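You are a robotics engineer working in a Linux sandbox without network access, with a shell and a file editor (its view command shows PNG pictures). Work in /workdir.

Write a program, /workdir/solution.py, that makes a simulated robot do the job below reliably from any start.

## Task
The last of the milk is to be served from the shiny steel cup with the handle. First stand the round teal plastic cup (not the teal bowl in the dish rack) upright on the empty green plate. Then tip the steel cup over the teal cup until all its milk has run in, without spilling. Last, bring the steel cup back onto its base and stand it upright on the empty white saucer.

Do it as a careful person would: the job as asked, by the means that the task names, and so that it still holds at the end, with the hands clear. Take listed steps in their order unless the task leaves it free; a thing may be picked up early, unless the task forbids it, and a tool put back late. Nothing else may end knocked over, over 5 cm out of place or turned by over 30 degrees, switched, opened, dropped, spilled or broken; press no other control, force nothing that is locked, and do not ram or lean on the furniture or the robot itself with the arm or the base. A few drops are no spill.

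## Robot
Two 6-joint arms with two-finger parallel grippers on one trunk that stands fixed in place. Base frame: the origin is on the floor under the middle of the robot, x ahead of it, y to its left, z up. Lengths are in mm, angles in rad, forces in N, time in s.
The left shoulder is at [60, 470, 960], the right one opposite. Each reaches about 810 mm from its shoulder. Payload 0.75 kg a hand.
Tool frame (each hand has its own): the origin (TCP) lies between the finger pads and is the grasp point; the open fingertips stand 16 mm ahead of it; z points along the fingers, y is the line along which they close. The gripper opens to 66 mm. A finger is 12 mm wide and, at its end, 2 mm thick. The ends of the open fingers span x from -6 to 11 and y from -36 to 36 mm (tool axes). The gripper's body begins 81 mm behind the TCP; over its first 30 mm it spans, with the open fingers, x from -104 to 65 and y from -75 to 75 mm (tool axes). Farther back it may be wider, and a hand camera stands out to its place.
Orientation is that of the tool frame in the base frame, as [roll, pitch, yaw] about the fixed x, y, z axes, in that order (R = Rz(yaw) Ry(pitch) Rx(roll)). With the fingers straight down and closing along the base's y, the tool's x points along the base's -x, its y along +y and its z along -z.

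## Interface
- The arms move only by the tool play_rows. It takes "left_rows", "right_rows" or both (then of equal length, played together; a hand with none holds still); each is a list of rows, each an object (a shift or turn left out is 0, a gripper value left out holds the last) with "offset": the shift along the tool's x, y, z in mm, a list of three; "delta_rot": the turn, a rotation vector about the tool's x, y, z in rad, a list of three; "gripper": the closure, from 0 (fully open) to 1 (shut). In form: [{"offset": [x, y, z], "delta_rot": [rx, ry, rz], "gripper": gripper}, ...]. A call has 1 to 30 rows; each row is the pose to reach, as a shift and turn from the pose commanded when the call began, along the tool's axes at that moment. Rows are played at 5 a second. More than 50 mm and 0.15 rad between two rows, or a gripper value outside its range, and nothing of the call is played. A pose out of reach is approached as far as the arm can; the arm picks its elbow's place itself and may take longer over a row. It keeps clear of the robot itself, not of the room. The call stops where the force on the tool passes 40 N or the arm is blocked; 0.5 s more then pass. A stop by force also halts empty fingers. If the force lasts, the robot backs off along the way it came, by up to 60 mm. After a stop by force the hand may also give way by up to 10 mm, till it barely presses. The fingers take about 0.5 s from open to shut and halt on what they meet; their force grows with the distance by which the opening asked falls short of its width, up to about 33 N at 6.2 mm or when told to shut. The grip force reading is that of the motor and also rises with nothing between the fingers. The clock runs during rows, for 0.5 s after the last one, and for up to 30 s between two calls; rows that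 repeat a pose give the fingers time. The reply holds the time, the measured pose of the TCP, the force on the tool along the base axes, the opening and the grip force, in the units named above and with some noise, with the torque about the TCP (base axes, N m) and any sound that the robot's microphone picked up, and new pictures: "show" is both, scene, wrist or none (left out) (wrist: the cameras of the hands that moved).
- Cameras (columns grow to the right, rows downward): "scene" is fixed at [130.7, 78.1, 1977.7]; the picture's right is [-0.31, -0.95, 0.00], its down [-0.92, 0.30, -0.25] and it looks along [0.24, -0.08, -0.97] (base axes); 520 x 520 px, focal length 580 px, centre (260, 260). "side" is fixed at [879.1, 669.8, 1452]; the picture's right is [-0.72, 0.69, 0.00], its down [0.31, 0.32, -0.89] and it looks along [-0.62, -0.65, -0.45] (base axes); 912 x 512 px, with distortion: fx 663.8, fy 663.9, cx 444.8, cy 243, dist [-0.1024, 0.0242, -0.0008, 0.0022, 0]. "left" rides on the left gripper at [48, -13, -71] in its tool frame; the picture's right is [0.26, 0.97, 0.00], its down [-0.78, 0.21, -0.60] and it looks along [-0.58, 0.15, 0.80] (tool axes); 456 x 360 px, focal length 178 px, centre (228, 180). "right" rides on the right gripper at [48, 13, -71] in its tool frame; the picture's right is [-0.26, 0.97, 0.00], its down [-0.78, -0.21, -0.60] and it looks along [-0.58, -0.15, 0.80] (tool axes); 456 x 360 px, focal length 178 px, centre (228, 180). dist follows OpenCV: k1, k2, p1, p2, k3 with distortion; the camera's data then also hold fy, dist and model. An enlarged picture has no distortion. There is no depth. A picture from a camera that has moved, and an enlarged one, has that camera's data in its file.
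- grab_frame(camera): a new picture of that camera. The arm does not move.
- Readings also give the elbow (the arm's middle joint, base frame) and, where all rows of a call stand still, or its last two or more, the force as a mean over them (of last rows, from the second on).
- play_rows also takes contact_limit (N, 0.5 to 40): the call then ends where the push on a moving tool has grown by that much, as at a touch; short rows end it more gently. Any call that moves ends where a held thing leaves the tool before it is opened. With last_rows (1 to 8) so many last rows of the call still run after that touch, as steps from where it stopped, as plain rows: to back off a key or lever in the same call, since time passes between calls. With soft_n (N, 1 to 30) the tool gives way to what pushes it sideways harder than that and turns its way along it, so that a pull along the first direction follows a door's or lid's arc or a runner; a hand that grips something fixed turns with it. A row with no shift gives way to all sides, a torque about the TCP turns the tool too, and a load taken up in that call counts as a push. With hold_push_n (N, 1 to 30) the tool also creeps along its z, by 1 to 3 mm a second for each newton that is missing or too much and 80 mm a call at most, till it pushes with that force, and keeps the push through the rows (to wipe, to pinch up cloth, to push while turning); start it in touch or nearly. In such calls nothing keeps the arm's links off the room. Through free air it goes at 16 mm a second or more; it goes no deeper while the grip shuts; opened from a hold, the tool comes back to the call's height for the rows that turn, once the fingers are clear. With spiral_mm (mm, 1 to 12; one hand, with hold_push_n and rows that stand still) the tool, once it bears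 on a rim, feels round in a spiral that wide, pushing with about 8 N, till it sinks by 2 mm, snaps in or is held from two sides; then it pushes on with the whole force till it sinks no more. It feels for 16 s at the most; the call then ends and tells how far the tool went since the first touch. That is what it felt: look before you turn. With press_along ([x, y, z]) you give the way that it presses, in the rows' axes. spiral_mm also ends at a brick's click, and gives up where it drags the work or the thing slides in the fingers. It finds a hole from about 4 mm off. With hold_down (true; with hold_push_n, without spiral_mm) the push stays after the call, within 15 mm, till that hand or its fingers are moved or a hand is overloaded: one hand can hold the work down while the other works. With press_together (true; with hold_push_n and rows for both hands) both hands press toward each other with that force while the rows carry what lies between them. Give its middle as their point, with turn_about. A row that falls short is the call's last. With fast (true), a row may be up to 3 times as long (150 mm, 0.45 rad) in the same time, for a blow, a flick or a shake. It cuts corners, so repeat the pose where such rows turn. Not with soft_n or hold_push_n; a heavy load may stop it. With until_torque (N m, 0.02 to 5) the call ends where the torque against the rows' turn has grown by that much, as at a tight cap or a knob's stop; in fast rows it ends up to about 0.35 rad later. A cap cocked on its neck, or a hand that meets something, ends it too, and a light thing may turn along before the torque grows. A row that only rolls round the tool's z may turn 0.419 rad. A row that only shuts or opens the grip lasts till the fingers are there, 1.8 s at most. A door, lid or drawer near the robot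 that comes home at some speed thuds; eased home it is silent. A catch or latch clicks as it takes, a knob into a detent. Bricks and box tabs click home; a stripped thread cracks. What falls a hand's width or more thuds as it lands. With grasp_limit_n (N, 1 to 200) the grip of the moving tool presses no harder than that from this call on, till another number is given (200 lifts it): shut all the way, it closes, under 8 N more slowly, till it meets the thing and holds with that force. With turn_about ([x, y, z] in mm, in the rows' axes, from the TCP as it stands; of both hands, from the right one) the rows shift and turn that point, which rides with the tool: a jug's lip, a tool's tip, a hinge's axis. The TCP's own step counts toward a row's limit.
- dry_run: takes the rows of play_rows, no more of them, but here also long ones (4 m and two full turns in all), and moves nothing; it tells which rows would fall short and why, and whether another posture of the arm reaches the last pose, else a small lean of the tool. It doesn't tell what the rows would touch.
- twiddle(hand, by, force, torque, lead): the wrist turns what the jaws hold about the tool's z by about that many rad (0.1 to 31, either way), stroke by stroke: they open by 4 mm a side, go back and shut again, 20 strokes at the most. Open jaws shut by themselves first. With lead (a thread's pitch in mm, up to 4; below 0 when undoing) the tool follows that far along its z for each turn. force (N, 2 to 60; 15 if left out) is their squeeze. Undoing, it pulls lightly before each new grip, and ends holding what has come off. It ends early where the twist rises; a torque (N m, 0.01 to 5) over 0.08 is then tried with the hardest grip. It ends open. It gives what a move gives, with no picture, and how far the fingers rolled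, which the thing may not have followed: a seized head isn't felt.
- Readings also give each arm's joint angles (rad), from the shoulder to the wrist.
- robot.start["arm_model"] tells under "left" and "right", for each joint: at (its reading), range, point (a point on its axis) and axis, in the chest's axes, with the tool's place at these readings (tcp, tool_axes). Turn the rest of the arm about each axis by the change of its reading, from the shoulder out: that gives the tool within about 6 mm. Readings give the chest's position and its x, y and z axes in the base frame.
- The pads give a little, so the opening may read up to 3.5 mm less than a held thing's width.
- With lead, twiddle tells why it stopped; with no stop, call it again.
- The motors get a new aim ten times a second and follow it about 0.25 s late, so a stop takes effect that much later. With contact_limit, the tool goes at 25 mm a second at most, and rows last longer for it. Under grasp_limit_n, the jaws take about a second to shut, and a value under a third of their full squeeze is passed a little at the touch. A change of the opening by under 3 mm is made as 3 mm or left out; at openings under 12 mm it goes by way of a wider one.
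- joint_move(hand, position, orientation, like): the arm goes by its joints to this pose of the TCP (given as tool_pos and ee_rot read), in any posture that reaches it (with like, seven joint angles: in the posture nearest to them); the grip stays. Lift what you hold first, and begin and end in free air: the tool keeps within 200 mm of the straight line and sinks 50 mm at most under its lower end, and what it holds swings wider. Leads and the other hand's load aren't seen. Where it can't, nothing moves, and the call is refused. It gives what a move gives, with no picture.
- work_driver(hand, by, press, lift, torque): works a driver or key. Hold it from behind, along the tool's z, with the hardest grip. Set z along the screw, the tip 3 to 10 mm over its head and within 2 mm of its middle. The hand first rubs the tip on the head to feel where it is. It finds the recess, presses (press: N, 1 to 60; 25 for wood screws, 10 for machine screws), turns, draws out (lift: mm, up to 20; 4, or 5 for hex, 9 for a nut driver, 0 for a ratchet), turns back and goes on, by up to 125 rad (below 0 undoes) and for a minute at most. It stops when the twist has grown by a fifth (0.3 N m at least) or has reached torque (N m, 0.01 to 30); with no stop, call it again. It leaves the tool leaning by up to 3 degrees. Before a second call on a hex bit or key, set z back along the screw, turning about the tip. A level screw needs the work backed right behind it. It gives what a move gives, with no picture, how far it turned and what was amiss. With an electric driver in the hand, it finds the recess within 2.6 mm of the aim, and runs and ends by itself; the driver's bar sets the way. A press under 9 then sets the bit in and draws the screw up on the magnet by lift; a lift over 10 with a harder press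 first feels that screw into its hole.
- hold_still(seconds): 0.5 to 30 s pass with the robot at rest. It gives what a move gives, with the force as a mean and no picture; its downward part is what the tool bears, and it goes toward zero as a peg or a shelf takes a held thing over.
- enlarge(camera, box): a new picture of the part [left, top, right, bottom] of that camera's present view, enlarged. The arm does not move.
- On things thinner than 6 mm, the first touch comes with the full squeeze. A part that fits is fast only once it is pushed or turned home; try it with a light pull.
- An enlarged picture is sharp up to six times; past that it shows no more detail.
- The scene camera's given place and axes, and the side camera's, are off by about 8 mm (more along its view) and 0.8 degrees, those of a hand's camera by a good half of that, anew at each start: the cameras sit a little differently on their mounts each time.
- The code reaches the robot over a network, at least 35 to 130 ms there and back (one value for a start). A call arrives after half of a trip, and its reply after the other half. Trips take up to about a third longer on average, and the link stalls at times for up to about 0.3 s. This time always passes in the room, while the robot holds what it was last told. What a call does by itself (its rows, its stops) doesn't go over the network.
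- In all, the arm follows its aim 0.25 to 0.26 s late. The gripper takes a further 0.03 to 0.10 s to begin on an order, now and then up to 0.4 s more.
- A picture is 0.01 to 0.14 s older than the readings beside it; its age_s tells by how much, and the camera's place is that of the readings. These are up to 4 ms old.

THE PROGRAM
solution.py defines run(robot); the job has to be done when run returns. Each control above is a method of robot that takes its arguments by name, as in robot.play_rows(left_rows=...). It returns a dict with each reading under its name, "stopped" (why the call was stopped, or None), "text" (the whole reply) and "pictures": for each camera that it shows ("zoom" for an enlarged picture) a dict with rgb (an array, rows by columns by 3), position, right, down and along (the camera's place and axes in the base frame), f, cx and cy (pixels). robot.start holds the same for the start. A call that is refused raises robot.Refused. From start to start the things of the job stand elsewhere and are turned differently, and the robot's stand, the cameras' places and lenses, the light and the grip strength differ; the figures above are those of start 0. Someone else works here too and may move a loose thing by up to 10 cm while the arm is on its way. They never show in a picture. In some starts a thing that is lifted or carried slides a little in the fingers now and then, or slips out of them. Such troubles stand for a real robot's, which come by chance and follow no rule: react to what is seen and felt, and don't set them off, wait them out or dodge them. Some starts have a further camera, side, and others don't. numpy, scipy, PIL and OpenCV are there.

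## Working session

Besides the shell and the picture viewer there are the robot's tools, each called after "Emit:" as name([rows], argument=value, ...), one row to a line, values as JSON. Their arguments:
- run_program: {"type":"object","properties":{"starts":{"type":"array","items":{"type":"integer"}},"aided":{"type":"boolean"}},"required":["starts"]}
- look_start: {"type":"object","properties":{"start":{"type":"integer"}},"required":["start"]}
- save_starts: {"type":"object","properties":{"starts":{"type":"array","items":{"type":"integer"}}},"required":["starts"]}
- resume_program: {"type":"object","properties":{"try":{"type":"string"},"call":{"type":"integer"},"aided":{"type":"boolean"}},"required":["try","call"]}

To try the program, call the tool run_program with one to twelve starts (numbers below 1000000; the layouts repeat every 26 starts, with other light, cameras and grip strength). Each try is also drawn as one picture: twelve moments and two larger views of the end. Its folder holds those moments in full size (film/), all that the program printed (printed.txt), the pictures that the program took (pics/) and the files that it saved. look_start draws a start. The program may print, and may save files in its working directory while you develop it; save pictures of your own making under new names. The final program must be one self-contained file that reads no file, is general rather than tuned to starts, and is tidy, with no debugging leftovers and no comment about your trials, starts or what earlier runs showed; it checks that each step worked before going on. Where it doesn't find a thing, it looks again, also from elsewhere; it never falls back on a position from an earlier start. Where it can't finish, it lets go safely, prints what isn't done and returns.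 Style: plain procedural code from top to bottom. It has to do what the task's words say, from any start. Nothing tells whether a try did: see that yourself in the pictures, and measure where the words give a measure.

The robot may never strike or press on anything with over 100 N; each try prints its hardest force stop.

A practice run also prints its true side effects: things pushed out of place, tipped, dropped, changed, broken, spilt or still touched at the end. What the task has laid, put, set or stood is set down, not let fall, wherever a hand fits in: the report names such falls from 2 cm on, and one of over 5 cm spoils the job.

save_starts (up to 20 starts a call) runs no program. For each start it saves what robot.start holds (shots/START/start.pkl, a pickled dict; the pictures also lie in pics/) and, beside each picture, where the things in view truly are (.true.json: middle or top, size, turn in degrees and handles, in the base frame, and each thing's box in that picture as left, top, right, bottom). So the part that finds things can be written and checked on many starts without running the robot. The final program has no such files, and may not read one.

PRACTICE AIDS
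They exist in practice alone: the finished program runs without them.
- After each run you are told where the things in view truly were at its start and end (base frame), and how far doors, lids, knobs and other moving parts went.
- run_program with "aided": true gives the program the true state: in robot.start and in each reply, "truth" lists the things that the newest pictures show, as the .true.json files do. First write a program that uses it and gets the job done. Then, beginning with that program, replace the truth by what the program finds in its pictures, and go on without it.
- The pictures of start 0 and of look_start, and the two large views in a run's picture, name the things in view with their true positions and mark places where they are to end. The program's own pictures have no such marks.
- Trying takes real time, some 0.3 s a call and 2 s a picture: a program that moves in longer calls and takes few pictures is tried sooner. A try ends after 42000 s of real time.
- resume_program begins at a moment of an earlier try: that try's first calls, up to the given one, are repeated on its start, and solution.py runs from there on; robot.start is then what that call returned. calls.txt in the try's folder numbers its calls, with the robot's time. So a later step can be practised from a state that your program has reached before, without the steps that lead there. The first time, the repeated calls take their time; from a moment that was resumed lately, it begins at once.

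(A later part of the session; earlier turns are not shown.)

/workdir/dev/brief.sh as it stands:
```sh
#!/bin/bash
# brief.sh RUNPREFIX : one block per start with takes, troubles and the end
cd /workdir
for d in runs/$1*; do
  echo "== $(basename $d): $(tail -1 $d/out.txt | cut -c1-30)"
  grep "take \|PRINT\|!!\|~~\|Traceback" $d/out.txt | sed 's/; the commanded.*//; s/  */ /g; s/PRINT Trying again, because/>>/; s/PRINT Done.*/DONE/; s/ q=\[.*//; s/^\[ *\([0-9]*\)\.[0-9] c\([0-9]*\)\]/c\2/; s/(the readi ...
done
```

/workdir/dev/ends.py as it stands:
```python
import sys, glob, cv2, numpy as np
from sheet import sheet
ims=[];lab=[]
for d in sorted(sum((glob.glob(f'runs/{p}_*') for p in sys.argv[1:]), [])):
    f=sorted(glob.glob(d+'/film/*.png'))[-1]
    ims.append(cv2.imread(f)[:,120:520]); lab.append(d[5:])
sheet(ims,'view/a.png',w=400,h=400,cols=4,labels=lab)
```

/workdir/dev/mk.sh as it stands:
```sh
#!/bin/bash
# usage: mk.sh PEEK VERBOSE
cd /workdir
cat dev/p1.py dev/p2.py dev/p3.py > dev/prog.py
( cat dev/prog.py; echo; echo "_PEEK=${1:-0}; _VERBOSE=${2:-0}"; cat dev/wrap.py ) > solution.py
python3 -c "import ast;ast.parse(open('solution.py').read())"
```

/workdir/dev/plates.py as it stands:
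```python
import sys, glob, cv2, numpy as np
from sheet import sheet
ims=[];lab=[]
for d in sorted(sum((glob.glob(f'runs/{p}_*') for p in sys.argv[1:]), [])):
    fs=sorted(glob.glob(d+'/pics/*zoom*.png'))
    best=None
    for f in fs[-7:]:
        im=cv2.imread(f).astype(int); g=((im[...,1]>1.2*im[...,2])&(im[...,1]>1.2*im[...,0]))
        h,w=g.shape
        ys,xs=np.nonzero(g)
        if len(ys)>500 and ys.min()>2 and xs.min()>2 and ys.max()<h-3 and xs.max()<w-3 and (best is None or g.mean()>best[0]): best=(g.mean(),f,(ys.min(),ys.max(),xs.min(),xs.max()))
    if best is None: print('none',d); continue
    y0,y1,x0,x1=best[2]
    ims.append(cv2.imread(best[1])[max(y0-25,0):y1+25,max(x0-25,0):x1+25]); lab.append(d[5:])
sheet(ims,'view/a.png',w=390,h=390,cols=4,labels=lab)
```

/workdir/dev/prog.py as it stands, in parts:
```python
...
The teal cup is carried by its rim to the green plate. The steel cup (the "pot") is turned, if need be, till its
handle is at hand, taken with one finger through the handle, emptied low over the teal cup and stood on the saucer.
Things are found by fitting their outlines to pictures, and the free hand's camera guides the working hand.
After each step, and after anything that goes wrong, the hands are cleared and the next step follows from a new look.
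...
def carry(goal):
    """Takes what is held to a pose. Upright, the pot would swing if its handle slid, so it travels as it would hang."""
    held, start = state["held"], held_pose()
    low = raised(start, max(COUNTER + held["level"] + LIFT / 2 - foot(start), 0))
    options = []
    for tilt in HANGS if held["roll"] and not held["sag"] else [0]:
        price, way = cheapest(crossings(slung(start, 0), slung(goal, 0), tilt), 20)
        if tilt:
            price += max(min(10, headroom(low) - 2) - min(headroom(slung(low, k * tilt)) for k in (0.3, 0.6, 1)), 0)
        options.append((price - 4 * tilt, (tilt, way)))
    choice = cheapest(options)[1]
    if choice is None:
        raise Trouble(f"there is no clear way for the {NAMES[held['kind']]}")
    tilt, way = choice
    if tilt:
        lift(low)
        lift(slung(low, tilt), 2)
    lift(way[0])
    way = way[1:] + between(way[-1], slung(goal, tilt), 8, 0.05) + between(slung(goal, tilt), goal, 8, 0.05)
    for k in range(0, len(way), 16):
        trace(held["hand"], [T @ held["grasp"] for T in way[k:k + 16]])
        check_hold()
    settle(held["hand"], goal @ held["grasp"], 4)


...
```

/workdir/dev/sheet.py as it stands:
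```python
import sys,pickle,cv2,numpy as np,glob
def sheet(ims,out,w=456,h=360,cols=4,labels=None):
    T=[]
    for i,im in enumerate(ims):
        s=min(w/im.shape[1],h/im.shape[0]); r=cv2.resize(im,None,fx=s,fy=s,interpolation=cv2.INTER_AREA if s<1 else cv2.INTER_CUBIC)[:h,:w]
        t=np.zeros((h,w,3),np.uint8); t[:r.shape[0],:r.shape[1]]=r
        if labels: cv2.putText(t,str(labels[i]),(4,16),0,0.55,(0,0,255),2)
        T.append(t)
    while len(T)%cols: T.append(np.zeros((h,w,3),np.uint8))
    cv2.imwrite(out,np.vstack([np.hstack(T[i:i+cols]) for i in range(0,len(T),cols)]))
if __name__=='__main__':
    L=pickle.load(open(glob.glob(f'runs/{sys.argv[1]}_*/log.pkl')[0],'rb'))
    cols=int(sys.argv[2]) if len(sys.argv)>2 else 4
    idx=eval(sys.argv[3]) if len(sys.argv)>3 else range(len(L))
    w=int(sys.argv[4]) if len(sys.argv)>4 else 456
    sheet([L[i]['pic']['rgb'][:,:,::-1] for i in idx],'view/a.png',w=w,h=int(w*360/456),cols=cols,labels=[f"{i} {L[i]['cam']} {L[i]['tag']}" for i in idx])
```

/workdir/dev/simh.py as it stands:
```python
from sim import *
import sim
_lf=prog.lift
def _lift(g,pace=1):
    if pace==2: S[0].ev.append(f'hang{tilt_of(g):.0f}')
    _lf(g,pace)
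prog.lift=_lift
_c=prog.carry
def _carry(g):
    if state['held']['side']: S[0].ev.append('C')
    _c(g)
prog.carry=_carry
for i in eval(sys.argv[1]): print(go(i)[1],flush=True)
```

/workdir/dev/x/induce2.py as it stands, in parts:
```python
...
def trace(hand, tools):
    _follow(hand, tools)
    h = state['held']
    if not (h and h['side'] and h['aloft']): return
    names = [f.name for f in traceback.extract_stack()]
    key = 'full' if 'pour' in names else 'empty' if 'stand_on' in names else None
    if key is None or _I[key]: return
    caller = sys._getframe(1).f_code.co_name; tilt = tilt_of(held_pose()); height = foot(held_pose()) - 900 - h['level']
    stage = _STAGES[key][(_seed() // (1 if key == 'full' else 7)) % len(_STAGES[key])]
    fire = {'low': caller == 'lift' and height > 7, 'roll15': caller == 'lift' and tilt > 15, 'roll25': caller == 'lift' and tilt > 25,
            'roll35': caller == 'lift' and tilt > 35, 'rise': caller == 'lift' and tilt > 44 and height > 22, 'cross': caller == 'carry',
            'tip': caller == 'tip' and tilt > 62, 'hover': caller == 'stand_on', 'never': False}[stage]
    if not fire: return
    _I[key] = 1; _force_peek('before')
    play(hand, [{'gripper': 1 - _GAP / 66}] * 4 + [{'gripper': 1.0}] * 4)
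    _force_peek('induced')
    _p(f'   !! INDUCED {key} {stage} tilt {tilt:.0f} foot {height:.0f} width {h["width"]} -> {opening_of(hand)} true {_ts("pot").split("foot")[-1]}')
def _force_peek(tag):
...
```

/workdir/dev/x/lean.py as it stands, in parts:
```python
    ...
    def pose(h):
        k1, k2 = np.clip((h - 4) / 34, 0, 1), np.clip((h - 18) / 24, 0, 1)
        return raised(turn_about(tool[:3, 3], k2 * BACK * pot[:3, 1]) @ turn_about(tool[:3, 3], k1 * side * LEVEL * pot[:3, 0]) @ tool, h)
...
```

```bash
cd /workdir && export OMP_NUM_THREADS=1 PYTHONPATH=$PYTHONPATH:dev && bash dev/brief.sh 085 700 | sed 's/!! INDUCED/IND/g'; python3 dev/plates.py 085
```

```text
== 085_start157: [ 349.3 c230] end; pictures 66
c20 right cup 0|c62 left pot 0|c91 left pot 1|c129 left pot 1|c154 IND full roll35 tilt 37 foot 14 width 5.9 -> 6.6 true 908.0 yaw 90 tilt 40|c230 DONE|

== 085_start158: [ 356.5 c236] end; pictures 75
c20 right cup 0|c27 >> the teal cup is not where it was|c36 right cup 0|c81 left pot 0|c115 right pot -1|c139 IND full roll15 tilt 19 foot 13 width 5.2 -> 6.3 true 912.0 yaw -98 tilt 21|c191 IND empty hover tilt 0 foot 32 width 5.2 -> 7.1 true 905.0 yaw -83 tilt 13|c196 ~~ weak grip 4.3 11.1|c236 DONE|

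== 085_start160: [ 249.4 c172] end; pictures 58
c20 right cup 0|c73 right pot 1|c98 IND full roll15 tilt 19 foot 11 width 6.1 -> 6.7 true 902.0 yaw -162 tilt 25|c172 DONE|

== 085_start162: [ 239.8 c157] end; pictures 50
c20 right cup 0|c62 left pot 1|c80 IND full low tilt 1 foot 8 width 5.4 -> 5.7 true 905.0 yaw 97 tilt 8|c157 DONE|

== 085_start163: [ 447.6 c296] end; pictures 78
c21 right cup 0|c62 right pot 0|c93 right pot 1|c124 right pot 1|c145 IND full low tilt 0 foot 15 width 5.0 -> 6.0 true 897.0 yaw 164 tilt 15|c147 >> the steel cup has slid in the fingers|c186 !! None ["right hand out of reach, approached as far as the arm can: row 1 (row 1: the arm can't that pos|c199 right pot 1|c266 IND empty hover tilt 0 foot 30 width 4.7 -> 6.1 true 909.0 yaw -138 tilt 12|c296 DONE|

== 085_start165: [ 241.8 c156] end; pictures 51
c20 right cup 0|c59 right pot 1|c84 IND full roll35 tilt 39 foot 15 width 5.3 -> 6.3 true 905.0 yaw 155 tilt 42|c156 DONE|

== 085_start170: [ 373.2 c261] end; pictures 73
c20 right cup 0|c27 >> the teal cup is not where it was|c36 right cup 0|c77 left pot 1|c98 IND full low tilt 1 foot 8 width 5.6 -> 6.1 true 904.0 yaw 78 tilt 10|c102 >> the steel cup has slid in the fingers|c151 left pot 1|c220 IND empty hover tilt 0 foot 35 width 5.4 -> 5.4 true 915.0 yaw 166 tilt 11|c261 DONE|

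== 085_start171: [ 251.6 c161] end; pictures 49
c20 right cup 0|c63 left pot -1|c85 IND full roll15 tilt 20 foot 13 width 5.9 -> 6.2 true 910.0 yaw -171 tilt 24|c161 DONE|

== 085_start173: [ 268.1 c172] end; pictures 54
c20 right cup 0|c62 right pot 1|c87 IND full roll35 tilt 38 foot 14 width 5.4 -> 6.8 true 912.0 yaw 157 tilt 39|c135 IND empty hover tilt 0 foot 30 width 5.4 -> 7.3 true 910.0 yaw -146 tilt 12|c172 DONE|

== 085_start174: [ 258.4 c179] end; pictures 55
c20 right cup 0|c73 left pot -1|c94 IND full roll35 tilt 37 foot 16 width 5.9 -> 6.2 true 911.0 yaw -134 tilt 39|c146 IND empty hover tilt 0 foot 25 width 5.9 -> 6.2 true 917.0 yaw 166 tilt 7|c179 DONE|
```

View /workdir/view/a.png

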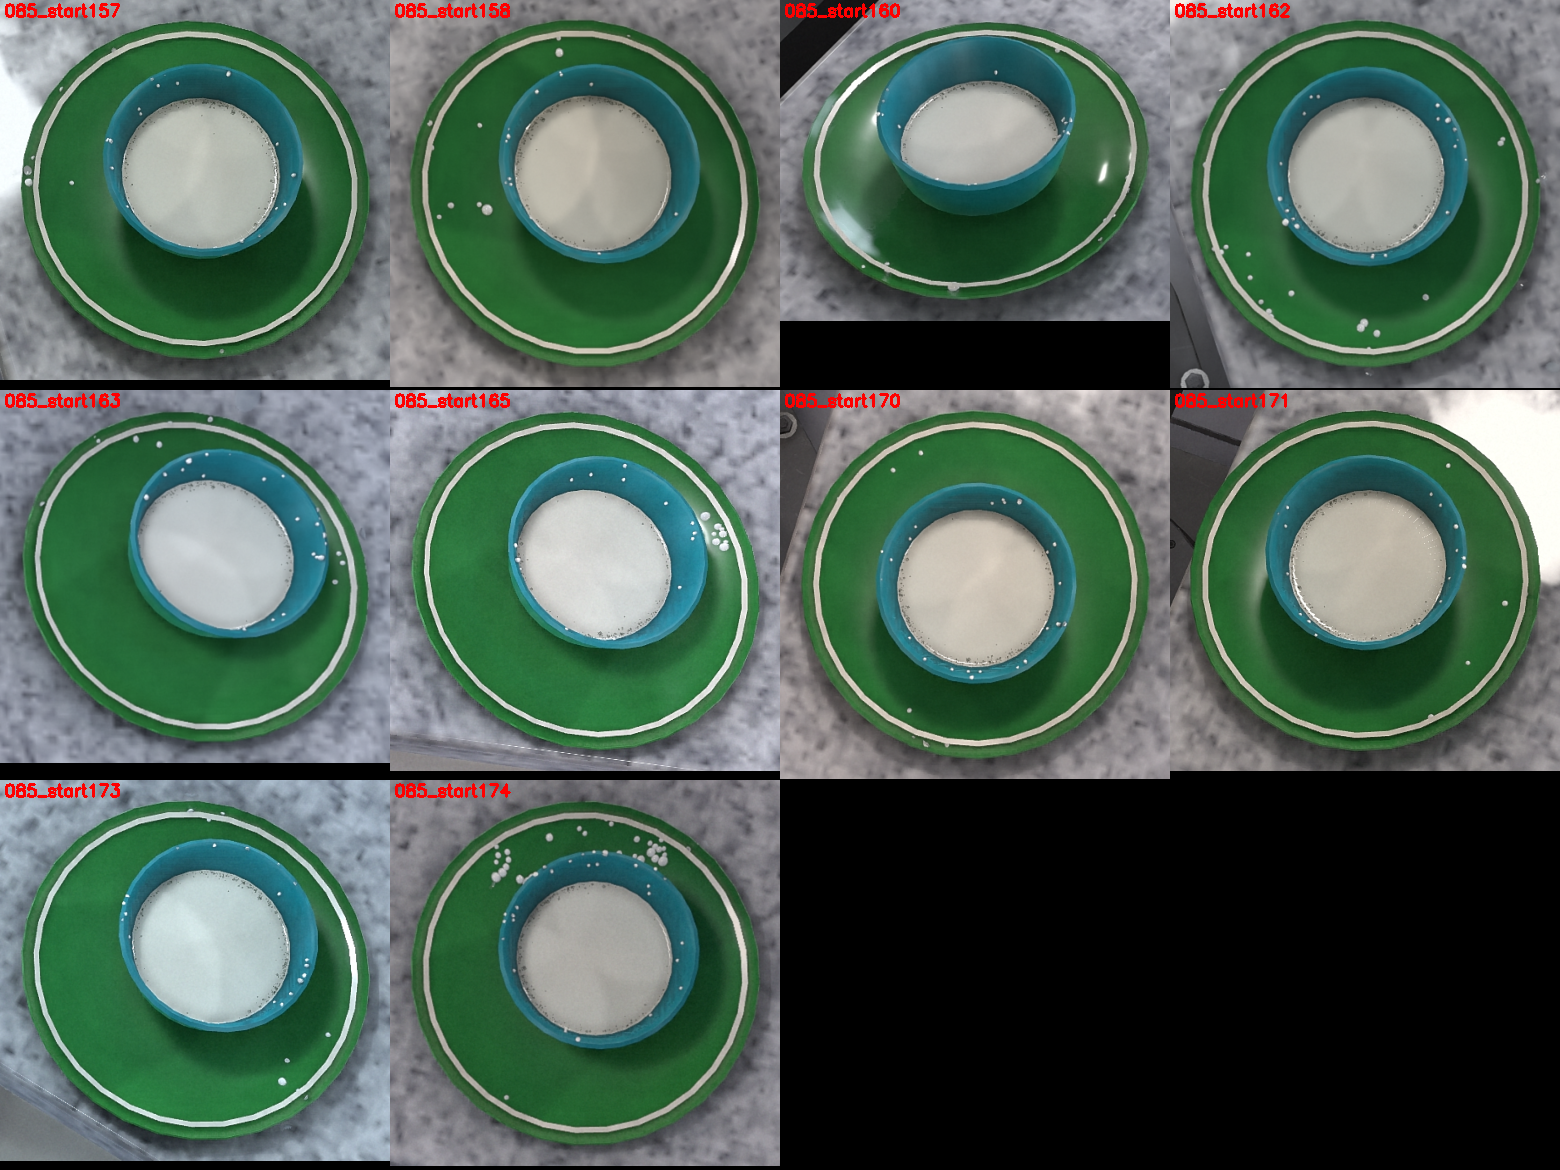

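```bash
cd /workdir && export OMP_NUM_THREADS=1 PYTHONPATH=$PYTHONPATH:dev && python3 - <<'EOF'
p1=open('dev/p1.py').read(); p3=open('dev/p3.py').read()
def rep(s,a,b):
    assert s.count(a)==1,(s.count(a),a)
    return s.replace(a,b)
p1=rep(p1,'''handle is at hand, taken with one finger through the handle, emptied low over the teal cup and stood on the saucer.
''','''handle is at hand, and taken with one finger through the handle. It is carried leaning forward, in balance under the
fingers and well short of where the milk would run, emptied low over the teal cup and stood upright on the saucer.
''')
p3=rep(p3,'''    """Takes what is held to a pose. Upright, the pot would swing if its handle slid, so it travels as it would hang."""
''','''    """Takes what is held to a pose. The pot's weight twists its handle in the grip, so it travels as it would hang."""
''')
open('dev/p1.py','w').write(p1); open('dev/p3.py','w').write(p3)
EOF
bash dev/mk.sh 0 0; cp dev/prog.py solution.py; cp dev/prog.py dev/prog_c12.py; for k in 1 2 3; do cp dev/p$k.py dev/p${k}_c12.py; done; awk 'length>120{print FILENAME": "FNR}' solution.py; python3 -m pyflakes solution.py 2>/dev/null; md5sum solution.py; wc -l solution.py; diff dev/prog_c11.py solution.py; python3 dev/simh.py "range(26)" | sed 's/<[^>]*>//g; s/  */ /g; s/ near \[[^]]*\]//; s/ cloth [0-9]*//; s/ cpu [0-9]*//' | cut -c1-200
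```

```text
a2a8496ed08dee44ac3f7b92a93291da  solution.py
1526 solution.py
4c4,5
< handle is at hand, taken with one finger through the handle, emptied low over the teal cup and stood on the saucer.
---
> handle is at hand, and taken with one finger through the handle. It is carried leaning forward, in balance under the
> fingers and well short of where the milk would run, emptied low over the teal cup and stood upright on the saucer.
34a36,37
> # The forward tilts at which the pot may be carried by its handle. At the first it hangs in balance.
> HANGS = (0.87, 0.65, 0)
74c77
< POUR = [(0, 38, 0), (42, 24, 18), (56, 12, 10), (66, 8, 7), (86, 7, 12), (102, 8, 10), (121, 18, 12)]
---
> POUR = [(50, 38, 0), (52, 24, 6), (58, 12, 6), (66, 8, 7), (86, 7, 12), (102, 8, 10), (121, 18, 12)]
891c894
<     stretch = max(1 - joints[:, 2].min(), 0) / (0.4 if grip["kind"] == "cup" else 0.15)
---
>     stretch = max((1.0 if grip["kind"] == "cup" else 1.35) - joints[:, 2].min(), 0) / 0.4
1098c1101
<     if held["side"] and not held["sag"] and abs(opening_of(held["hand"]) - held["width"]) > 1.2:
---
>     if held["side"] and not held["sag"] and abs(opening_of(held["hand"]) - held["width"]) > 1.6:
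1121c1124,1139
< def lift(goal):
---
> def foot(T):
>     """The height of the held thing's lowest point in this pose."""
>     return at(T, skin(state["held"]["kind"], 24))[:, 2].min()
> 
> 
> def slung(T, tilt):
>     """A pot on its handle rolled to this forward tilt: the hand keeps its place and heading, the foot its height."""
>     held = state["held"]
>     if not held["side"]:
>         return T
>     tool, rolled = T @ held["grasp"], T @ turn((np.arctan2(T[2, 0], T[2, 2]) - tilt) * Y)
>     rolled = turn((bearing(tool[:3, 2]) - bearing((rolled @ held["grasp"])[:3, 2])) * UP) @ rolled
>     return shift(np.r_[tool[:2, 3] - (rolled @ held["grasp"])[:2, 3], foot(T) - foot(rolled)]) @ rolled
> 
> 
> def lift(goal, pace=1):
1126c1144
<         way = between(held_pose(), goal, RISE, 0.02)
---
>         way = between(held_pose(), goal, pace * RISE, pace * 0.02)
1133,1137c1151,1154
< def carry(goal):
<     """Takes what is held to a pose, as low over the counter as the things on it allow."""
<     held, start = state["held"], held_pose()
<     hand, grasp, level = held["hand"], held["grasp"], held["level"] + held["sag"]
<     options = []
---
> def crossings(start, goal, tilt):
>     """The ways from over one upright pose to over another with this tilt, each with its cost. The lower the better."""
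>     held = state["held"]
>     hand, level = held["hand"], held["level"] + held["sag"]
1145c1162,1163
<             joints = np.array([inverse(hand, T @ grasp) for T in way])
---
>             way = [slung(T, tilt) for T in way]
>             joints = np.array([inverse(hand, T @ held["grasp"]) for T in way])
1148,1151c1166,1181
<                 strain = max(overload(hand, held, way[1:] or way), 0) / 3
<                 options.append((height / 100 + tight + strain + abs(early - 0.5), way))
<     way = cheapest(options, 20)[1]
<     if way is None:
---
>                 strain = max(overload(hand, held, way[1:]), 0) / 3
>                 yield height / 100 + tight + strain + abs(early - 0.5), way
> 
> 
> def carry(goal):
>     """Takes what is held to a pose. The pot's weight twists its handle in the grip, so it travels as it would hang."""
>     held, start = state["held"], held_pose()
>     low = raised(start, max(COUNTER + held["level"] + LIFT / 2 - foot(start), 0))
>     options = []
>     for tilt in HANGS if held["roll"] and not held["sag"] else [0]:
>         price, way = cheapest(crossings(slung(start, 0), slung(goal, 0), tilt), 20)
>         if tilt:
>             price += max(min(10, headroom(low) - 2) - min(headroom(slung(low, k * tilt)) for k in (0.3, 0.6, 1)), 0)
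>         options.append((price - 4 * tilt, (tilt, way)))
>     choice = cheapest(options)[1]
>     if choice is None:
1152a1183,1186
>     tilt, way = choice
>     if tilt:
>         lift(low)
>         lift(slung(low, tilt), 2)
1154c1188
<     way = way[1:] + between(way[-1], goal, 8, 0.05)
---
>     way = way[1:] + between(way[-1], slung(goal, tilt), 8, 0.05) + between(slung(goal, tilt), goal, 8, 0.05)
1156c1190
<         trace(hand, [T @ grasp for T in way[k:k + 16]])
---
>         trace(held["hand"], [T @ held["grasp"] for T in way[k:k + 16]])
1158c1192
<     settle(hand, goal @ grasp, 4)
---
>     settle(held["hand"], goal @ held["grasp"], 4)
1380c1414
<             tip(cup, heading, (tilt, 30), (0, 50), int(tilt / 4) + 1)
---
>             tip(cup, heading, (tilt, 30), (POUR[0][0], 50), int(tilt / 7) + 1)
 0 225s tilt 121 opp 56 bur 360 slack 0.16@4 r:cup l:potH pull2(2,84) l:potH C hang50 C hang50 DONE
 1 217s tilt 121 opp 46 bur 421 slack 0.18@4 r:cup l:pot(136,84) l:potH C hang50 C hang50 DONE
 2 211s tilt 121 opp 47 bur 436 slack 0.18@4 r:cup l:pot(92,-48) r:potH C hang50 C hang50 DONE
 3 213s tilt 121 opp 50 bur 399 slack 0.03@4 r:cup r:potH pull2(2,24) r:potH C hang50 C hang50 DONE
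 4 181s tilt 121 opp 54 bur 459 slack 0.00@4 r:cup r:potH pull15 C hang50 C hang50 DONE
 5 215s tilt 121 opp 45 bur 435 slack -0.04@4 r:cup l:potH pull44(44,-84) l:potH C hang50 C hang50 DONE
 6 184s tilt 121 opp 49 bur 350 slack 0.02@4 r:cup l:potH C hang50 C hang50 DONE
 7 219s tilt 121 opp 48 bur 385 slack 0.05@4 r:cup r:pot(136,84) r:potH C hang50 C hang50 DONE
 8 221s tilt 121 opp 35 bur 427 slack 0.03@2 r:cup r:pot(201,120) r:potH C hang50 C hang50 DONE
 9 180s tilt 121 opp 52 bur 379 slack 0.05@4 r:cup r:potH C hang50 C hang50 DONE
10 247s tilt 121 opp 53 bur 404 slack -0.11@4 r:cup r:potH C hang50 [the right arm does not reach the white saucer] C hang50(2,12) l:potH C hang50 DONE
11 222s tilt 121 opp 48 bur 428 slack -0.06@4 r:cup l:potH pull45(45,-36) l:potH C hang50 C hang50 DONE
12 218s tilt 121 opp 44 bur 411 slack 0.12@0 r:cup l:pot(45,84) l:potH C hang50 C hang50 DONE
13 216s tilt 121 opp 38 bur 358 slack -0.10@4 r:cup l:pot(92,96) l:potH C hang50 C hang50 DONE
14 180s tilt 121 opp 61 bur 390 slack -0.04@4 r:cup l:potH C hang50 C hang50 DONE
15 184s tilt 121 opp 58 bur 377 slack -0.05@4 r:cup l:potH C hang50 C hang50 DONE
16 219s tilt 121 opp 41 bur 362 slack 0.05@4 r:cup r:pot(48,-72) r:potH C hang50 C hang50 DONE
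17 183s tilt 121 opp 48 bur 448 slack 0.00@4 r:cup r:potH pull15 C hang50 C hang50 DONE
18 190s tilt 121 opp 56 bur 410 slack -0.11@4 r:cup l:potH C hang50 C hang50 DONE
19 323s tilt 121 opp 45 bur 444 slack -0.05@4 r:cup r:potH pull47(47,-48) r:potH C hang50 [the right arm does not reach the white saucer] C hang50(89,-48) l:potH pull45(45,-48) l:potH C hang50 DONE
20 216s tilt 121 opp 49 bur 450 slack -0.03@4 r:cup l:pot(47,96) r:potH C hang50 C hang50 DONE
21 227s tilt 121 opp 41 bur 462 slack -0.00@4 r:cup r:pot(202,-120) r:potH C hang50 C hang50 DONE
22 211s tilt 121 opp 56 bur 448 slack 0.13@0 r:cup l:potH pull2(2,36) l:potH C hang50 C hang50 DONE
23 179s tilt 121 opp 55 bur 449 slack 0.15@4 r:cup l:potH C hang50 C hang50 DONE
24 221s tilt 121 opp 40 bur 398 slack 0.00@4 r:cup l:potH pull3(3,60) l:potH C hang50 C hang50 DONE
25 325s tilt 121 opp 49 bur 444 slack -0.03@4 r:cup r:potH pull2(2,-48) r:potH C hang50 [the right arm does not reach the white saucer] C hang50(90,-48) l:potH pull1(1,-48) l:potH C hang50 DONE
```

Emit:
run_program(starts=[260000,260001,260002,260003,260004,260005,260006,260007,260008,260009,260010,260011])

```text
start 260000: the program ran to its end; ended at 347 s after 225 calls; force stops 0; side effects: none; picture: runs/086_start260000/film.png
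truly, at the start (base frame, mm): plastic cup middle [509.0, -271.0, 925.0], turned 111.0 degrees; bread plate middle [345.0, -33.0, 911.0], turned 155.0 degrees; milk pot middle [567.0, 137.0, 942.0], turned -159.0 degrees; saucer middle [391.0, 285.0, 911.0], turned -105.0 degrees; wiping cloth middle [564.0, 350.0, 901.0], its own corners [[516.0, 451.0, 901.0], [514.0, 253.0, 901.0], [519.0, 250.0, 903.0], [517.0, 449.0, 904.0]], 53% lying open; strawberry middle [625.0, 514.0, 917.0], turned -91.0 degrees; fruit dish middle [640.0, 510.0, 921.0], turned -90.0 degrees; strawberry middle [657.0, 510.0, 920.0], turned -90.0 degrees; pestle middle [620.0, 680.0, 970.0], turned -90.0 degrees; milk jug middle [657.0, 340.0, 960.0], turned 0.0 degrees
truly, at the end (base frame, mm): plastic cup middle [349.0, -36.0, 934.0], turned 157.0 degrees; bread plate middle [345.0, -33.0, 911.0], turned 155.0 degrees; milk pot middle [379.0, 296.0, 951.0], turned -40.0 degrees; saucer middle [391.0, 285.0, 911.0], turned -105.0 degrees; wiping cloth middle [564.0, 350.0, 901.0], its own corners [[516.0, 451.0, 901.0], [514.0, 253.0, 901.0], [519.0, 250.0, 903.0], [517.0, 449.0, 904.0]], 53% lying open; strawberry middle [625.0, 514.0, 917.0], turned -91.0 degrees; fruit dish middle [640.0, 510.0, 921.0], turned -90.0 degrees; strawberry middle [657.0, 510.0, 920.0], turned -90.0 degrees; pestle middle [620.0, 680.0, 970.0], turned -90.0 degrees; milk jug middle [657.0, 340.0, 960.0], turned 0.0 degrees
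truly, parts that move: blender dial turns from 0 (shut) to 120 (open) degrees: 0 at the start, 0 to 0 on the way, 0 at the end; cutlery unit top drawer slides from 0 (shut) to 576 (open) mm: 0 at the start, 0 to 0 on the way, 0 at the end
Trying again, because the teal cup is not where it was
Done: the milk is in the teal cup on the green plate, and the steel cup stands on the saucer.

start 260001: the program ran to its end; ended at 354 s after 220 calls; force stops 0; side effects: none; picture: runs/086_start260001/film.png
truly, at the start (base frame, mm): plastic cup middle [590.0, -70.0, 925.0], turned -72.0 degrees; bread plate middle [372.0, -92.0, 911.0], turned -61.0 degrees; milk pot middle [584.0, 68.0, 942.0], turned 167.0 degrees; saucer middle [377.0, 281.0, 911.0], turned 7.0 degrees
truly, at the end (base frame, mm): plastic cup middle [374.0, -93.0, 934.0], turned -52.0 degrees; bread plate middle [372.0, -92.0, 911.0], turned -61.0 degrees; milk pot middle [371.0, 292.0, 951.0], turned -54.0 degrees; saucer middle [377.0, 281.0, 911.0], turned 7.0 degrees; wiping cloth middle [564.0, 350.0, 901.0], its own corners [[516.0, 451.0, 901.0], [514.0, 253.0, 901.0], [519.0, 250.0, 903.0], [517.0, 449.0, 904.0]], 53% lying open; strawberry middle [625.0, 514.0, 917.0], turned -91.0 degrees; fruit dish middle [640.0, 510.0, 921.0], turned -90.0 degrees; strawberry middle [657.0, 510.0, 920.0], turned -90.0 degrees; pestle middle [620.0, 680.0, 970.0], turned -90.0 degrees; milk jug middle [657.0, 340.0, 960.0], turned 0.0 degrees
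truly, parts that move: blender dial turns from 0 (shut) to 120 (open) degrees: 0 at the start, 0 to 0 on the way, 0 at the end
Done: the milk is in the teal cup on the green plate, and the steel cup stands on the saucer.

start 260002: the program ran to its end; ended at 338 s after 226 calls; force stops 0; side effects: none; picture: runs/086_start260002/film.png
truly, at the start (base frame, mm): plastic cup middle [613.0, -105.0, 925.0], turned 4.0 degrees; bread plate middle [434.0, -158.0, 911.0], turned 86.0 degrees; milk pot middle [582.0, 72.0, 942.0], turned 153.0 degrees; saucer middle [335.0, 157.0, 911.0], turned -21.0 degrees; wiping cloth middle [564.0, 350.0, 901.0], its own corners [[516.0, 451.0, 901.0], [514.0, 253.0, 901.0], [519.0, 250.0, 903.0], [517.0, 449.0, 904.0]], 53% lying open; strawberry middle [625.0, 514.0, 917.0], turned -91.0 degrees; fruit dish middle [640.0, 510.0, 921.0], turned -90.0 degrees; strawberry middle [657.0, 510.0, 920.0], turned -90.0 degrees; pestle middle [620.0, 680.0, 970.0], turned -90.0 degrees; milk jug middle [657.0, 340.0, 960.0], turned 0.0 degrees
truly, at the end (base frame, mm): plastic cup middle [440.0, -153.0, 934.0], turned 52.0 degrees; bread plate middle [434.0, -158.0, 911.0], turned 86.0 degrees; milk pot middle [342.0, 146.0, 951.0], turned 109.0 degrees; saucer middle [335.0, 157.0, 911.0], turned -21.0 degrees; wiping cloth middle [564.0, 350.0, 901.0], its own corners [[516.0, 451.0, 901.0], [514.0, 253.0, 901.0], [519.0, 250.0, 903.0], [517.0, 449.0, 904.0]], 53% lying open; strawberry middle [625.0, 514.0, 917.0], turned -91.0 degrees; fruit dish middle [640.0, 510.0, 921.0], turned -90.0 degrees; strawberry middle [657.0, 510.0, 920.0], turned -90.0 degrees; pestle middle [620.0, 680.0,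 970.0], turned -90.0 degrees; milk jug middle [657.0, 340.0, 960.0], turned 0.0 degrees
Trying again, because the teal cup is not where it was
Done: the milk is in the teal cup on the green plate, and the steel cup stands on the saucer.

start 260003: the program ran to its end; ended at 311 s after 210 calls; force stops 0; side effects: none; picture: runs/086_start260003/film.png
truly, at the start (base frame, mm): plastic cup middle [664.0, -324.0, 925.0], turned -130.0 degrees; bread plate middle [353.0, -323.0, 911.0], turned 126.0 degrees; milk pot middle [606.0, -157.0, 942.0], turned -61.0 degrees; saucer middle [410.0, 61.0, 911.0], turned -174.0 degrees; pestle middle [620.0, 480.0, 970.0], turned -90.0 degrees; dried chilli middle [560.0, 630.0, 906.0], turned -90.0 degrees; balm tin middle [445.0, -184.0, 1589.0], turned -90.0 degrees; dried chilli middle [595.0, 629.0, 904.0], turned -80.0 degrees; balm tin middle [485.0, -233.0, 1589.0], turned -90.0 degrees
truly, at the end (base frame, mm): plastic cup middle [359.0, -325.0, 934.0], turned -57.0 degrees; bread plate middle [353.0, -323.0, 911.0], turned 126.0 degrees; milk pot middle [395.0, 62.0, 951.0], turned 10.0 degrees; saucer middle [410.0, 61.0, 911.0], turned -174.0 degrees; pestle middle [620.0, 480.0, 970.0], turned -90.0 degrees; dried chilli middle [560.0, 630.0, 906.0], turned -90.0 degrees; dried chilli middle [595.0, 629.0, 904.0], turned -80.0 degrees; strawberry middle [625.0, 314.0, 917.0], turned -91.0 degrees; fruit dish middle [640.0, 310.0, 921.0], turned -90.0 degrees
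truly, parts that move: blender dial turns from 0 (shut) to 120 (open) degrees: 0 at the start, 0 to 0 on the way, 0 at the end
Trying again, because the teal cup is not where it was
Done: the milk is in the teal cup on the green plate, and the steel cup stands on the saucer.

start 260004: the program ran to its end; ended at 255 s after 174 calls; force stops 0; side effects: none; picture: runs/086_start260004/film.png
truly, at the start (base frame, mm): plastic cup middle [612.0, -278.0, 925.0], turned 14.0 degrees; bread plate middle [378.0, -281.0, 911.0], turned 88.0 degrees; milk pot middle [568.0, -36.0, 942.0], turned 22.0 degrees; saucer middle [417.0, 153.0, 911.0], turned -23.0 degrees; pestle middle [620.0, 580.0, 970.0], turned -90.0 degrees; strawberry middle [625.0, 414.0, 917.0], turned -91.0 degrees; balm tin middle [445.0, -84.0, 1589.0], turned -90.0 degrees; fruit dish middle [640.0, 410.0, 921.0], turned -90.0 degrees
truly, at the end (base frame, mm): plastic cup middle [382.0, -282.0, 934.0], turned 24.0 degrees; bread plate middle [378.0, -281.0, 911.0], turned 88.0 degrees; milk pot middle [400.0, 157.0, 951.0], turned 7.0 degrees; saucer middle [417.0, 153.0, 911.0], turned -23.0 degrees; pestle middle [620.0, 580.0, 970.0], turned -90.0 degrees; strawberry middle [625.0, 414.0, 917.0], turned -91.0 degrees; fruit dish middle [640.0, 410.0, 921.0], turned -90.0 degrees; wiping cloth middle [564.0, 250.0, 901.0], its own corners [[516.0, 351.0, 901.0], [514.0, 153.0, 901.0], [519.0, 150.0, 903.0], [517.0, 349.0, 904.0]], 53% lying open; strawberry middle [657.0, 410.0, 920.0], turned -90.0 degrees
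truly, parts that move: blender dial turns from 0 (shut) to 120 (open) degrees: 0 at the start, 0 to 0 on the way, 0 at the end
Done: the milk is in the teal cup on the green plate, and the steel cup stands on the saucer.

start 260005: the program ran to its end; ended at 315 s after 213 calls; force stops 0; side effects: none; picture: runs/086_start260005/film.png
truly, at the start (base frame, mm): plastic cup middle [596.0, -250.0, 925.0], turned 109.0 degrees; bread plate middle [400.0, 17.0, 911.0], turned -22.0 degrees; milk pot middle [651.0, 97.0, 942.0], turned 91.0 degrees; saucer middle [449.0, 277.0, 911.0], turned 23.0 degrees; wiping cloth middle [614.0, 400.0, 901.0], its own corners [[566.0, 501.0, 901.0], [564.0, 303.0, 901.0], [569.0, 300.0, 903.0], [567.0, 499.0, 904.0]], 53% lying open
truly, at the end (base frame, mm): plastic cup middle [404.0, 22.0, 934.0], turned 153.0 degrees; bread plate middle [400.0, 17.0, 911.0], turned -22.0 degrees; milk pot middle [434.0, 276.0, 951.0], turned 4.0 degrees; saucer middle [449.0, 277.0, 911.0], turned 23.0 degrees; wiping cloth middle [614.0, 400.0, 901.0], its own corners [[566.0, 501.0, 901.0], [564.0, 303.0, 901.0], [569.0, 300.0, 903.0], [567.0, 499.0, 904.0]], 53% lying open
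Done: the milk is in the teal cup on the green plate, and the steel cup stands on the saucer.

start 260006: the program ran to its end; ended at 238 s after 157 calls; force stops 0; side effects: none; picture: runs/086_start260006/film.png
truly, at the start (base frame, mm): plastic cup middle [614.0, -17.0, 925.0], turned 148.0 degrees; bread plate middle [348.0, -22.0, 911.0], turned 73.0 degrees; milk pot middle [519.0, 192.0, 942.0], turned -91.0 degrees; saucer middle [322.0, 193.0, 911.0], turned -108.0 degrees
truly, at the end (base frame, mm): plastic cup middle [347.0, -21.0, 934.0], turned -157.0 degrees; bread plate middle [348.0, -22.0, 911.0], turned 73.0 degrees; milk pot middle [316.0, 204.0, 951.0], turned -63.0 degrees; saucer middle [322.0, 193.0, 911.0], turned -108.0 degrees; wiping cloth middle [564.0, 450.0, 901.0], its own corners [[516.0, 551.0, 901.0], [514.0, 353.0, 901.0], [519.0, 350.0, 903.0], [517.0, 549.0, 904.0]], 53% lying open; milk jug middle [657.0, 440.0, 960.0], turned 0.0 degrees; fruit dish middle [640.0, 610.0, 921.0], turned -90.0 degrees
Done: the milk is in the teal cup on the green plate, and the steel cup stands on the saucer.

start 260007: the program ran to its end; ended at 440 s after 290 calls; force stops 0; side effects: none; picture: runs/086_start260007/film.png
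truly, at the start (base frame, mm): plastic cup middle [652.0, -313.0, 925.0], turned -113.0 degrees; bread plate middle [364.0, -283.0, 911.0], turned 165.0 degrees; milk pot middle [600.0, -149.0, 942.0], turned -127.0 degrees; saucer middle [349.0, 81.0, 911.0], turned 39.0 degrees; pestle middle [620.0, 480.0, 970.0], turned -90.0 degrees; dried chilli middle [560.0, 630.0, 906.0], turned -90.0 degrees; balm tin middle [485.0, -233.0, 1589.0], turned -90.0 degrees; dried chilli middle [595.0, 629.0, 904.0], turned -80.0 degrees
truly, at the end (base frame, mm): plastic cup middle [372.0, -292.0, 934.0], turned -101.0 degrees; bread plate middle [364.0, -283.0, 911.0], turned 165.0 degrees; milk pot middle [334.0, 79.0, 951.0], turned 16.0 degrees; saucer middle [349.0, 81.0, 911.0], turned 39.0 degrees; pestle middle [620.0, 480.0, 970.0], turned -90.0 degrees; dried chilli middle [560.0, 630.0, 906.0], turned -90.0 degrees; dried chilli middle [595.0, 629.0, 904.0], turned -80.0 degrees; strawberry middle [625.0, 313.0, 917.0], turned -91.0 degrees; fruit dish middle [640.0, 310.0, 921.0], turned -90.0 degrees
Trying again, because the steel cup has turned in the fingers
Done: the milk is in the teal cup on the green plate, and the steel cup stands on the saucer.

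start 260008: the program ran to its end; ended at 371 s after 236 calls; force stops 0; side effects: none; picture: runs/086_start260008/film.png
truly, at the start (base frame, mm): plastic cup middle [682.0, -318.0, 925.0], turned 34.0 degrees; bread plate middle [364.0, -290.0, 911.0], turned 15.0 degrees; milk pot middle [628.0, -121.0, 942.0], turned -144.0 degrees; saucer middle [406.0, 96.0, 911.0], turned -107.0 degrees; pestle middle [620.0, 480.0, 970.0], turned -90.0 degrees; dried chilli middle [560.0, 630.0, 906.0], turned -90.0 degrees; dried chilli middle [595.0, 629.0, 904.0], turned -80.0 degrees
truly, at the end (base frame, mm): plastic cup middle [368.0, -296.0, 934.0], turned 39.0 degrees; bread plate middle [364.0, -290.0, 911.0], turned 15.0 degrees; milk pot middle [392.0, 100.0, 951.0], turned 6.0 degrees; saucer middle [406.0, 96.0, 911.0], turned -107.0 degrees; pestle middle [620.0, 480.0, 970.0], turned -90.0 degrees; dried chilli middle [560.0, 630.0, 906.0], turned -90.0 degrees; dried chilli middle [595.0, 629.0, 904.0], turned -80.0 degrees; strawberry middle [625.0, 314.0, 917.0], turned -91.0 degrees
truly, parts that move: blender dial turns from 0 (shut) to 120 (open) degrees: 0 at the start, 0 to 0 on the way, 0 at the end
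Trying again, because the teal cup is not where it was
Done: the milk is in the teal cup on the green plate, and the steel cup stands on the saucer.

start 260009: the program ran to its end; ended at 270 s after 180 calls; force stops 0; side effects: none; picture: runs/086_start260009/film.png
truly, at the start (base frame, mm): plastic cup middle [674.0, -377.0, 925.0], turned 57.0 degrees; bread plate middle [343.0, -263.0, 911.0], turned 175.0 degrees; milk pot middle [598.0, -198.0, 942.0], turned -15.0 degrees; saucer middle [329.0, 49.0, 911.0], turned 17.0 degrees; pestle middle [620.0, 480.0, 970.0], turned -90.0 degrees; dried chilli middle [560.0, 630.0, 906.0], turned -90.0 degrees; balm tin middle [485.0, -233.0, 1589.0], turned -90.0 degrees; dried chilli middle [595.0, 629.0, 904.0], turned -80.0 degrees
truly, at the end (base frame, mm): plastic cup middle [348.0, -264.0, 934.0], turned 103.0 degrees; bread plate middle [343.0, -263.0, 911.0], turned 175.0 degrees; milk pot middle [314.0, 49.0, 951.0], turned 23.0 degrees; saucer middle [329.0, 49.0, 911.0], turned 17.0 degrees; pestle middle [620.0, 480.0, 970.0], turned -90.0 degrees; dried chilli middle [560.0, 630.0, 906.0], turned -90.0 degrees; dried chilli middle [595.0, 629.0, 904.0], turned -80.0 degrees; strawberry middle [625.0, 313.0, 917.0], turned -91.0 degrees; fruit dish middle [640.0, 310.0, 921.0], turned -90.0 degrees
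Trying again, because the teal cup does not stand as it did
Done: the milk is in the teal cup on the green plate, and the steel cup stands on the saucer.

start 260010: the program ran to its end; ended at 381 s after 246 calls; force stops 0; side effects: none; picture: runs/086_start260010/film.png
truly, at the start (base frame, mm): plastic cup middle [618.0, -243.0, 925.0], turned -159.0 degrees; bread plate middle [356.0, -194.0, 911.0], turned -153.0 degrees; milk pot middle [453.0, 32.0, 942.0], turned -30.0 degrees; saucer middle [320.0, 210.0, 911.0], turned 97.0 degrees; pestle middle [620.0, 580.0, 970.0], turned -90.0 degrees; strawberry middle [625.0, 414.0, 917.0], turned -91.0 degrees; balm tin middle [445.0, -84.0, 1589.0], turned -90.0 degrees; balm tin middle [485.0, -133.0, 1589.0], turned -90.0 degrees; fruit dish middle [640.0, 410.0, 921.0], turned -90.0 degrees
truly, at the end (base frame, mm): plastic cup middle [359.0, -194.0, 934.0], turned -131.0 degrees; bread plate middle [356.0, -194.0, 911.0], turned -153.0 degrees; milk pot middle [304.0, 213.0, 951.0], turned -20.0 degrees; saucer middle [320.0, 210.0, 911.0], turned 97.0 degrees; pestle middle [620.0, 580.0, 970.0], turned -90.0 degrees; strawberry middle [625.0, 414.0, 917.0], turned -91.0 degrees; fruit dish middle [640.0, 410.0, 921.0], turned -90.0 degrees; wiping cloth middle [564.0, 250.0, 901.0], its own corners [[516.0, 351.0, 901.0], [514.0, 153.0, 901.0], [519.0, 150.0, 903.0], [517.0, 349.0, 904.0]], 53% lying open; strawberry middle [657.0, 410.0, 920.0], turned -90.0 degrees
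truly, parts that move: cutlery unit top drawer slides from 0 (shut) to 576 (open) mm: 0 at the start, 0 to 0 on the way, 0 at the end
Trying again, because the right arm does not reach the white saucer
Done: the milk is in the teal cup on the green plate, and the steel cup stands on the saucer.

start 260011: the program ran to its end; ended at 301 s after 206 calls; force stops 0; side effects: none; picture: runs/086_start260011/film.png
truly, at the start (base frame, mm): plastic cup middle [568.0, -280.0, 925.0], turned 28.0 degrees; bread plate middle [347.0, -73.0, 911.0], turned 88.0 degrees; milk pot middle [615.0, 14.0, 942.0], turned 56.0 degrees; saucer middle [349.0, 195.0, 911.0], turned -6.0 degrees; wiping cloth middle [564.0, 350.0, 901.0], its own corners [[516.0, 451.0, 901.0], [514.0, 252.0, 901.0], [519.0, 250.0, 903.0], [517.0, 449.0, 904.0]], 53% lying open; strawberry middle [625.0, 513.0, 917.0], turned -91.0 degrees; fruit dish middle [640.0, 510.0, 921.0], turned -90.0 degrees; pestle middle [620.0, 680.0, 970.0], turned -90.0 degrees
truly, at the end (base frame, mm): plastic cup middle [347.0, -80.0, 934.0], turned 60.0 degrees; bread plate middle [347.0, -73.0, 911.0], turned 88.0 degrees; milk pot middle [335.0, 196.0, 951.0], turned -23.0 degrees; saucer middle [349.0, 195.0, 911.0], turned -6.0 degrees; wiping cloth middle [564.0, 350.0, 901.0], its own corners [[516.0, 451.0, 901.0], [514.0, 252.0, 901.0], [519.0, 250.0, 903.0], [517.0, 449.0, 904.0]], 53% lying open; strawberry middle [625.0, 513.0, 917.0], turned -91.0 degrees; fruit dish middle [640.0, 510.0, 921.0], turned -90.0 degrees; pestle middle [620.0, 680.0, 970.0], turned -90.0 degrees; strawberry middle [657.0, 510.0, 920.0], turned -90.0 degrees; milk jug middle [657.0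, 340.0, 960.0], turned 0.0 degrees
Done: the milk is in the teal cup on the green plate, and the steel cup stands on the saucer.
```

```bash
cd /workdir && export OMP_NUM_THREADS=1 PYTHONPATH=$PYTHONPATH:dev && python3 dev/ends.py 086 && cp view/a.png view/ends.png && python3 dev/plates.py 086 && ls runs/086_start260007/pics | wc -l && grep -n "hold_still" runs/086_start260007/calls.txt; ls runs/086_start260007/pics | tr '\n' ' '
```

```text
174
253:253 374.5 s hold_still
000_left.json 000_left.png 000_right.json 000_right.png 000_scene.json 000_scene.png 000_side.json 000_side.png 002_zoom.json 002_zoom.png 004_zoom.json 004_zoom.png 007_zoom.json 007_zoom.png 009_zoom.json 009_zoom.png 010_scene.json 010_scene.png 011_zoom.json 011_zoom.png 013_zoom.json 013_zoom.png 016_zoom.json 016_zoom.png 017_scene.json 017_scene.png 018_zoom.json 018_zoom.png 019_scene.json 019_scene.png 020_zoom.json 020_zoom.png 021_scene.json 021_scene.png 022_zoom.json 022_zoom.png 025_zoom.json 025_zoom.png 027_zoom.json 027_zoom.png 031_zoom.json 031_zoom.png 033_zoom.json 033_zoom.png 050_zoom.json 050_zoom.png 051_zoom.json 051_zoom.png 054_zoom.json 054_zoom.png 055_zoom.json 055_zoom.png 068_zoom.json 068_zoom.png 072_zoom.json 072_zoom.png 073_zoom.json 073_zoom.png 074_zoom.json 074_zoom.png 075_zoom.json 075_zoom.png 078_zoom.json 078_zoom.png 080_zoom.json 080_zoom.png 084_zoom.json 084_zoom.png 087_zoom.json 087_zoom.png 108_zoom.json 108_zoom.png 109_zoom.json 109_zoom.png 110_zoom.json 110_zoom.png 111_zoom.json 111_zoom.png 114_zoom.json 114_zoom.png 116_zoom.json 116_zoom.png 120_zoom.json 120_zoom.png 143_zoom.json 143_zoom.png 144_zoom.json 144_zoom.png 145_zoom.json 145_zoom.png 146_zoom.json 146_zoom.png 148_zoom.json 148_zoom.png 151_zoom.json 151_zoom.png 153_zoom.json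 153_zoom.png 156_zoom.json 156_zoom.png 158_zoom.json 158_zoom.png 185_zoom.json 185_zoom.png 186_zoom.json 186_zoom.png 188_zoom.json 188_zoom.png 189_zoom.json 189_zoom.png 225_zoom.json 225_zoom.png 226_zoom.json 226_zoom.png 227_zoom.json 227_zoom.png 228_zoom.json 228_zoom.png 231_zoom.json 231_zoom.png 233_zoom.json 233_zoom.png 235_zoom.json 235_zoom.png 238_zoom.json 238_zoom.png 264_zoom.json 264_zoom.png 265_zoom.json 265_zoom.png 267_zoom.json 267_zoom.png 268_zoom.json 268_zoom.png 271_zoom.json 271_zoom.png 272_zoom.json 272_zoom.png 275_zoom.json 275_zoom.png 276_zoom.json 276_zoom.png 278_zoom.json 278_zoom.png 279_zoom.json 279_zoom.png 282_zoom.json 282_zoom.png 283_zoom.json 283_zoom.png 285_zoom.json 285_zoom.png 286_zoom.json 286_zoom.png 297_zoom.json 297_zoom.png 298_zoom.json 298_zoom.png 302_zoom.json 302_zoom.png 303_zoom.json 303_zoom.png 320_zoom.json 320_zoom.png 324_zoom.json 324_zoom.png 325_zoom.json 325_zoom.png 326_zoom.json 326_zoom.png 327_zoom.json 327_zoom.png 328_zoom.json 328_zoom.png 
```

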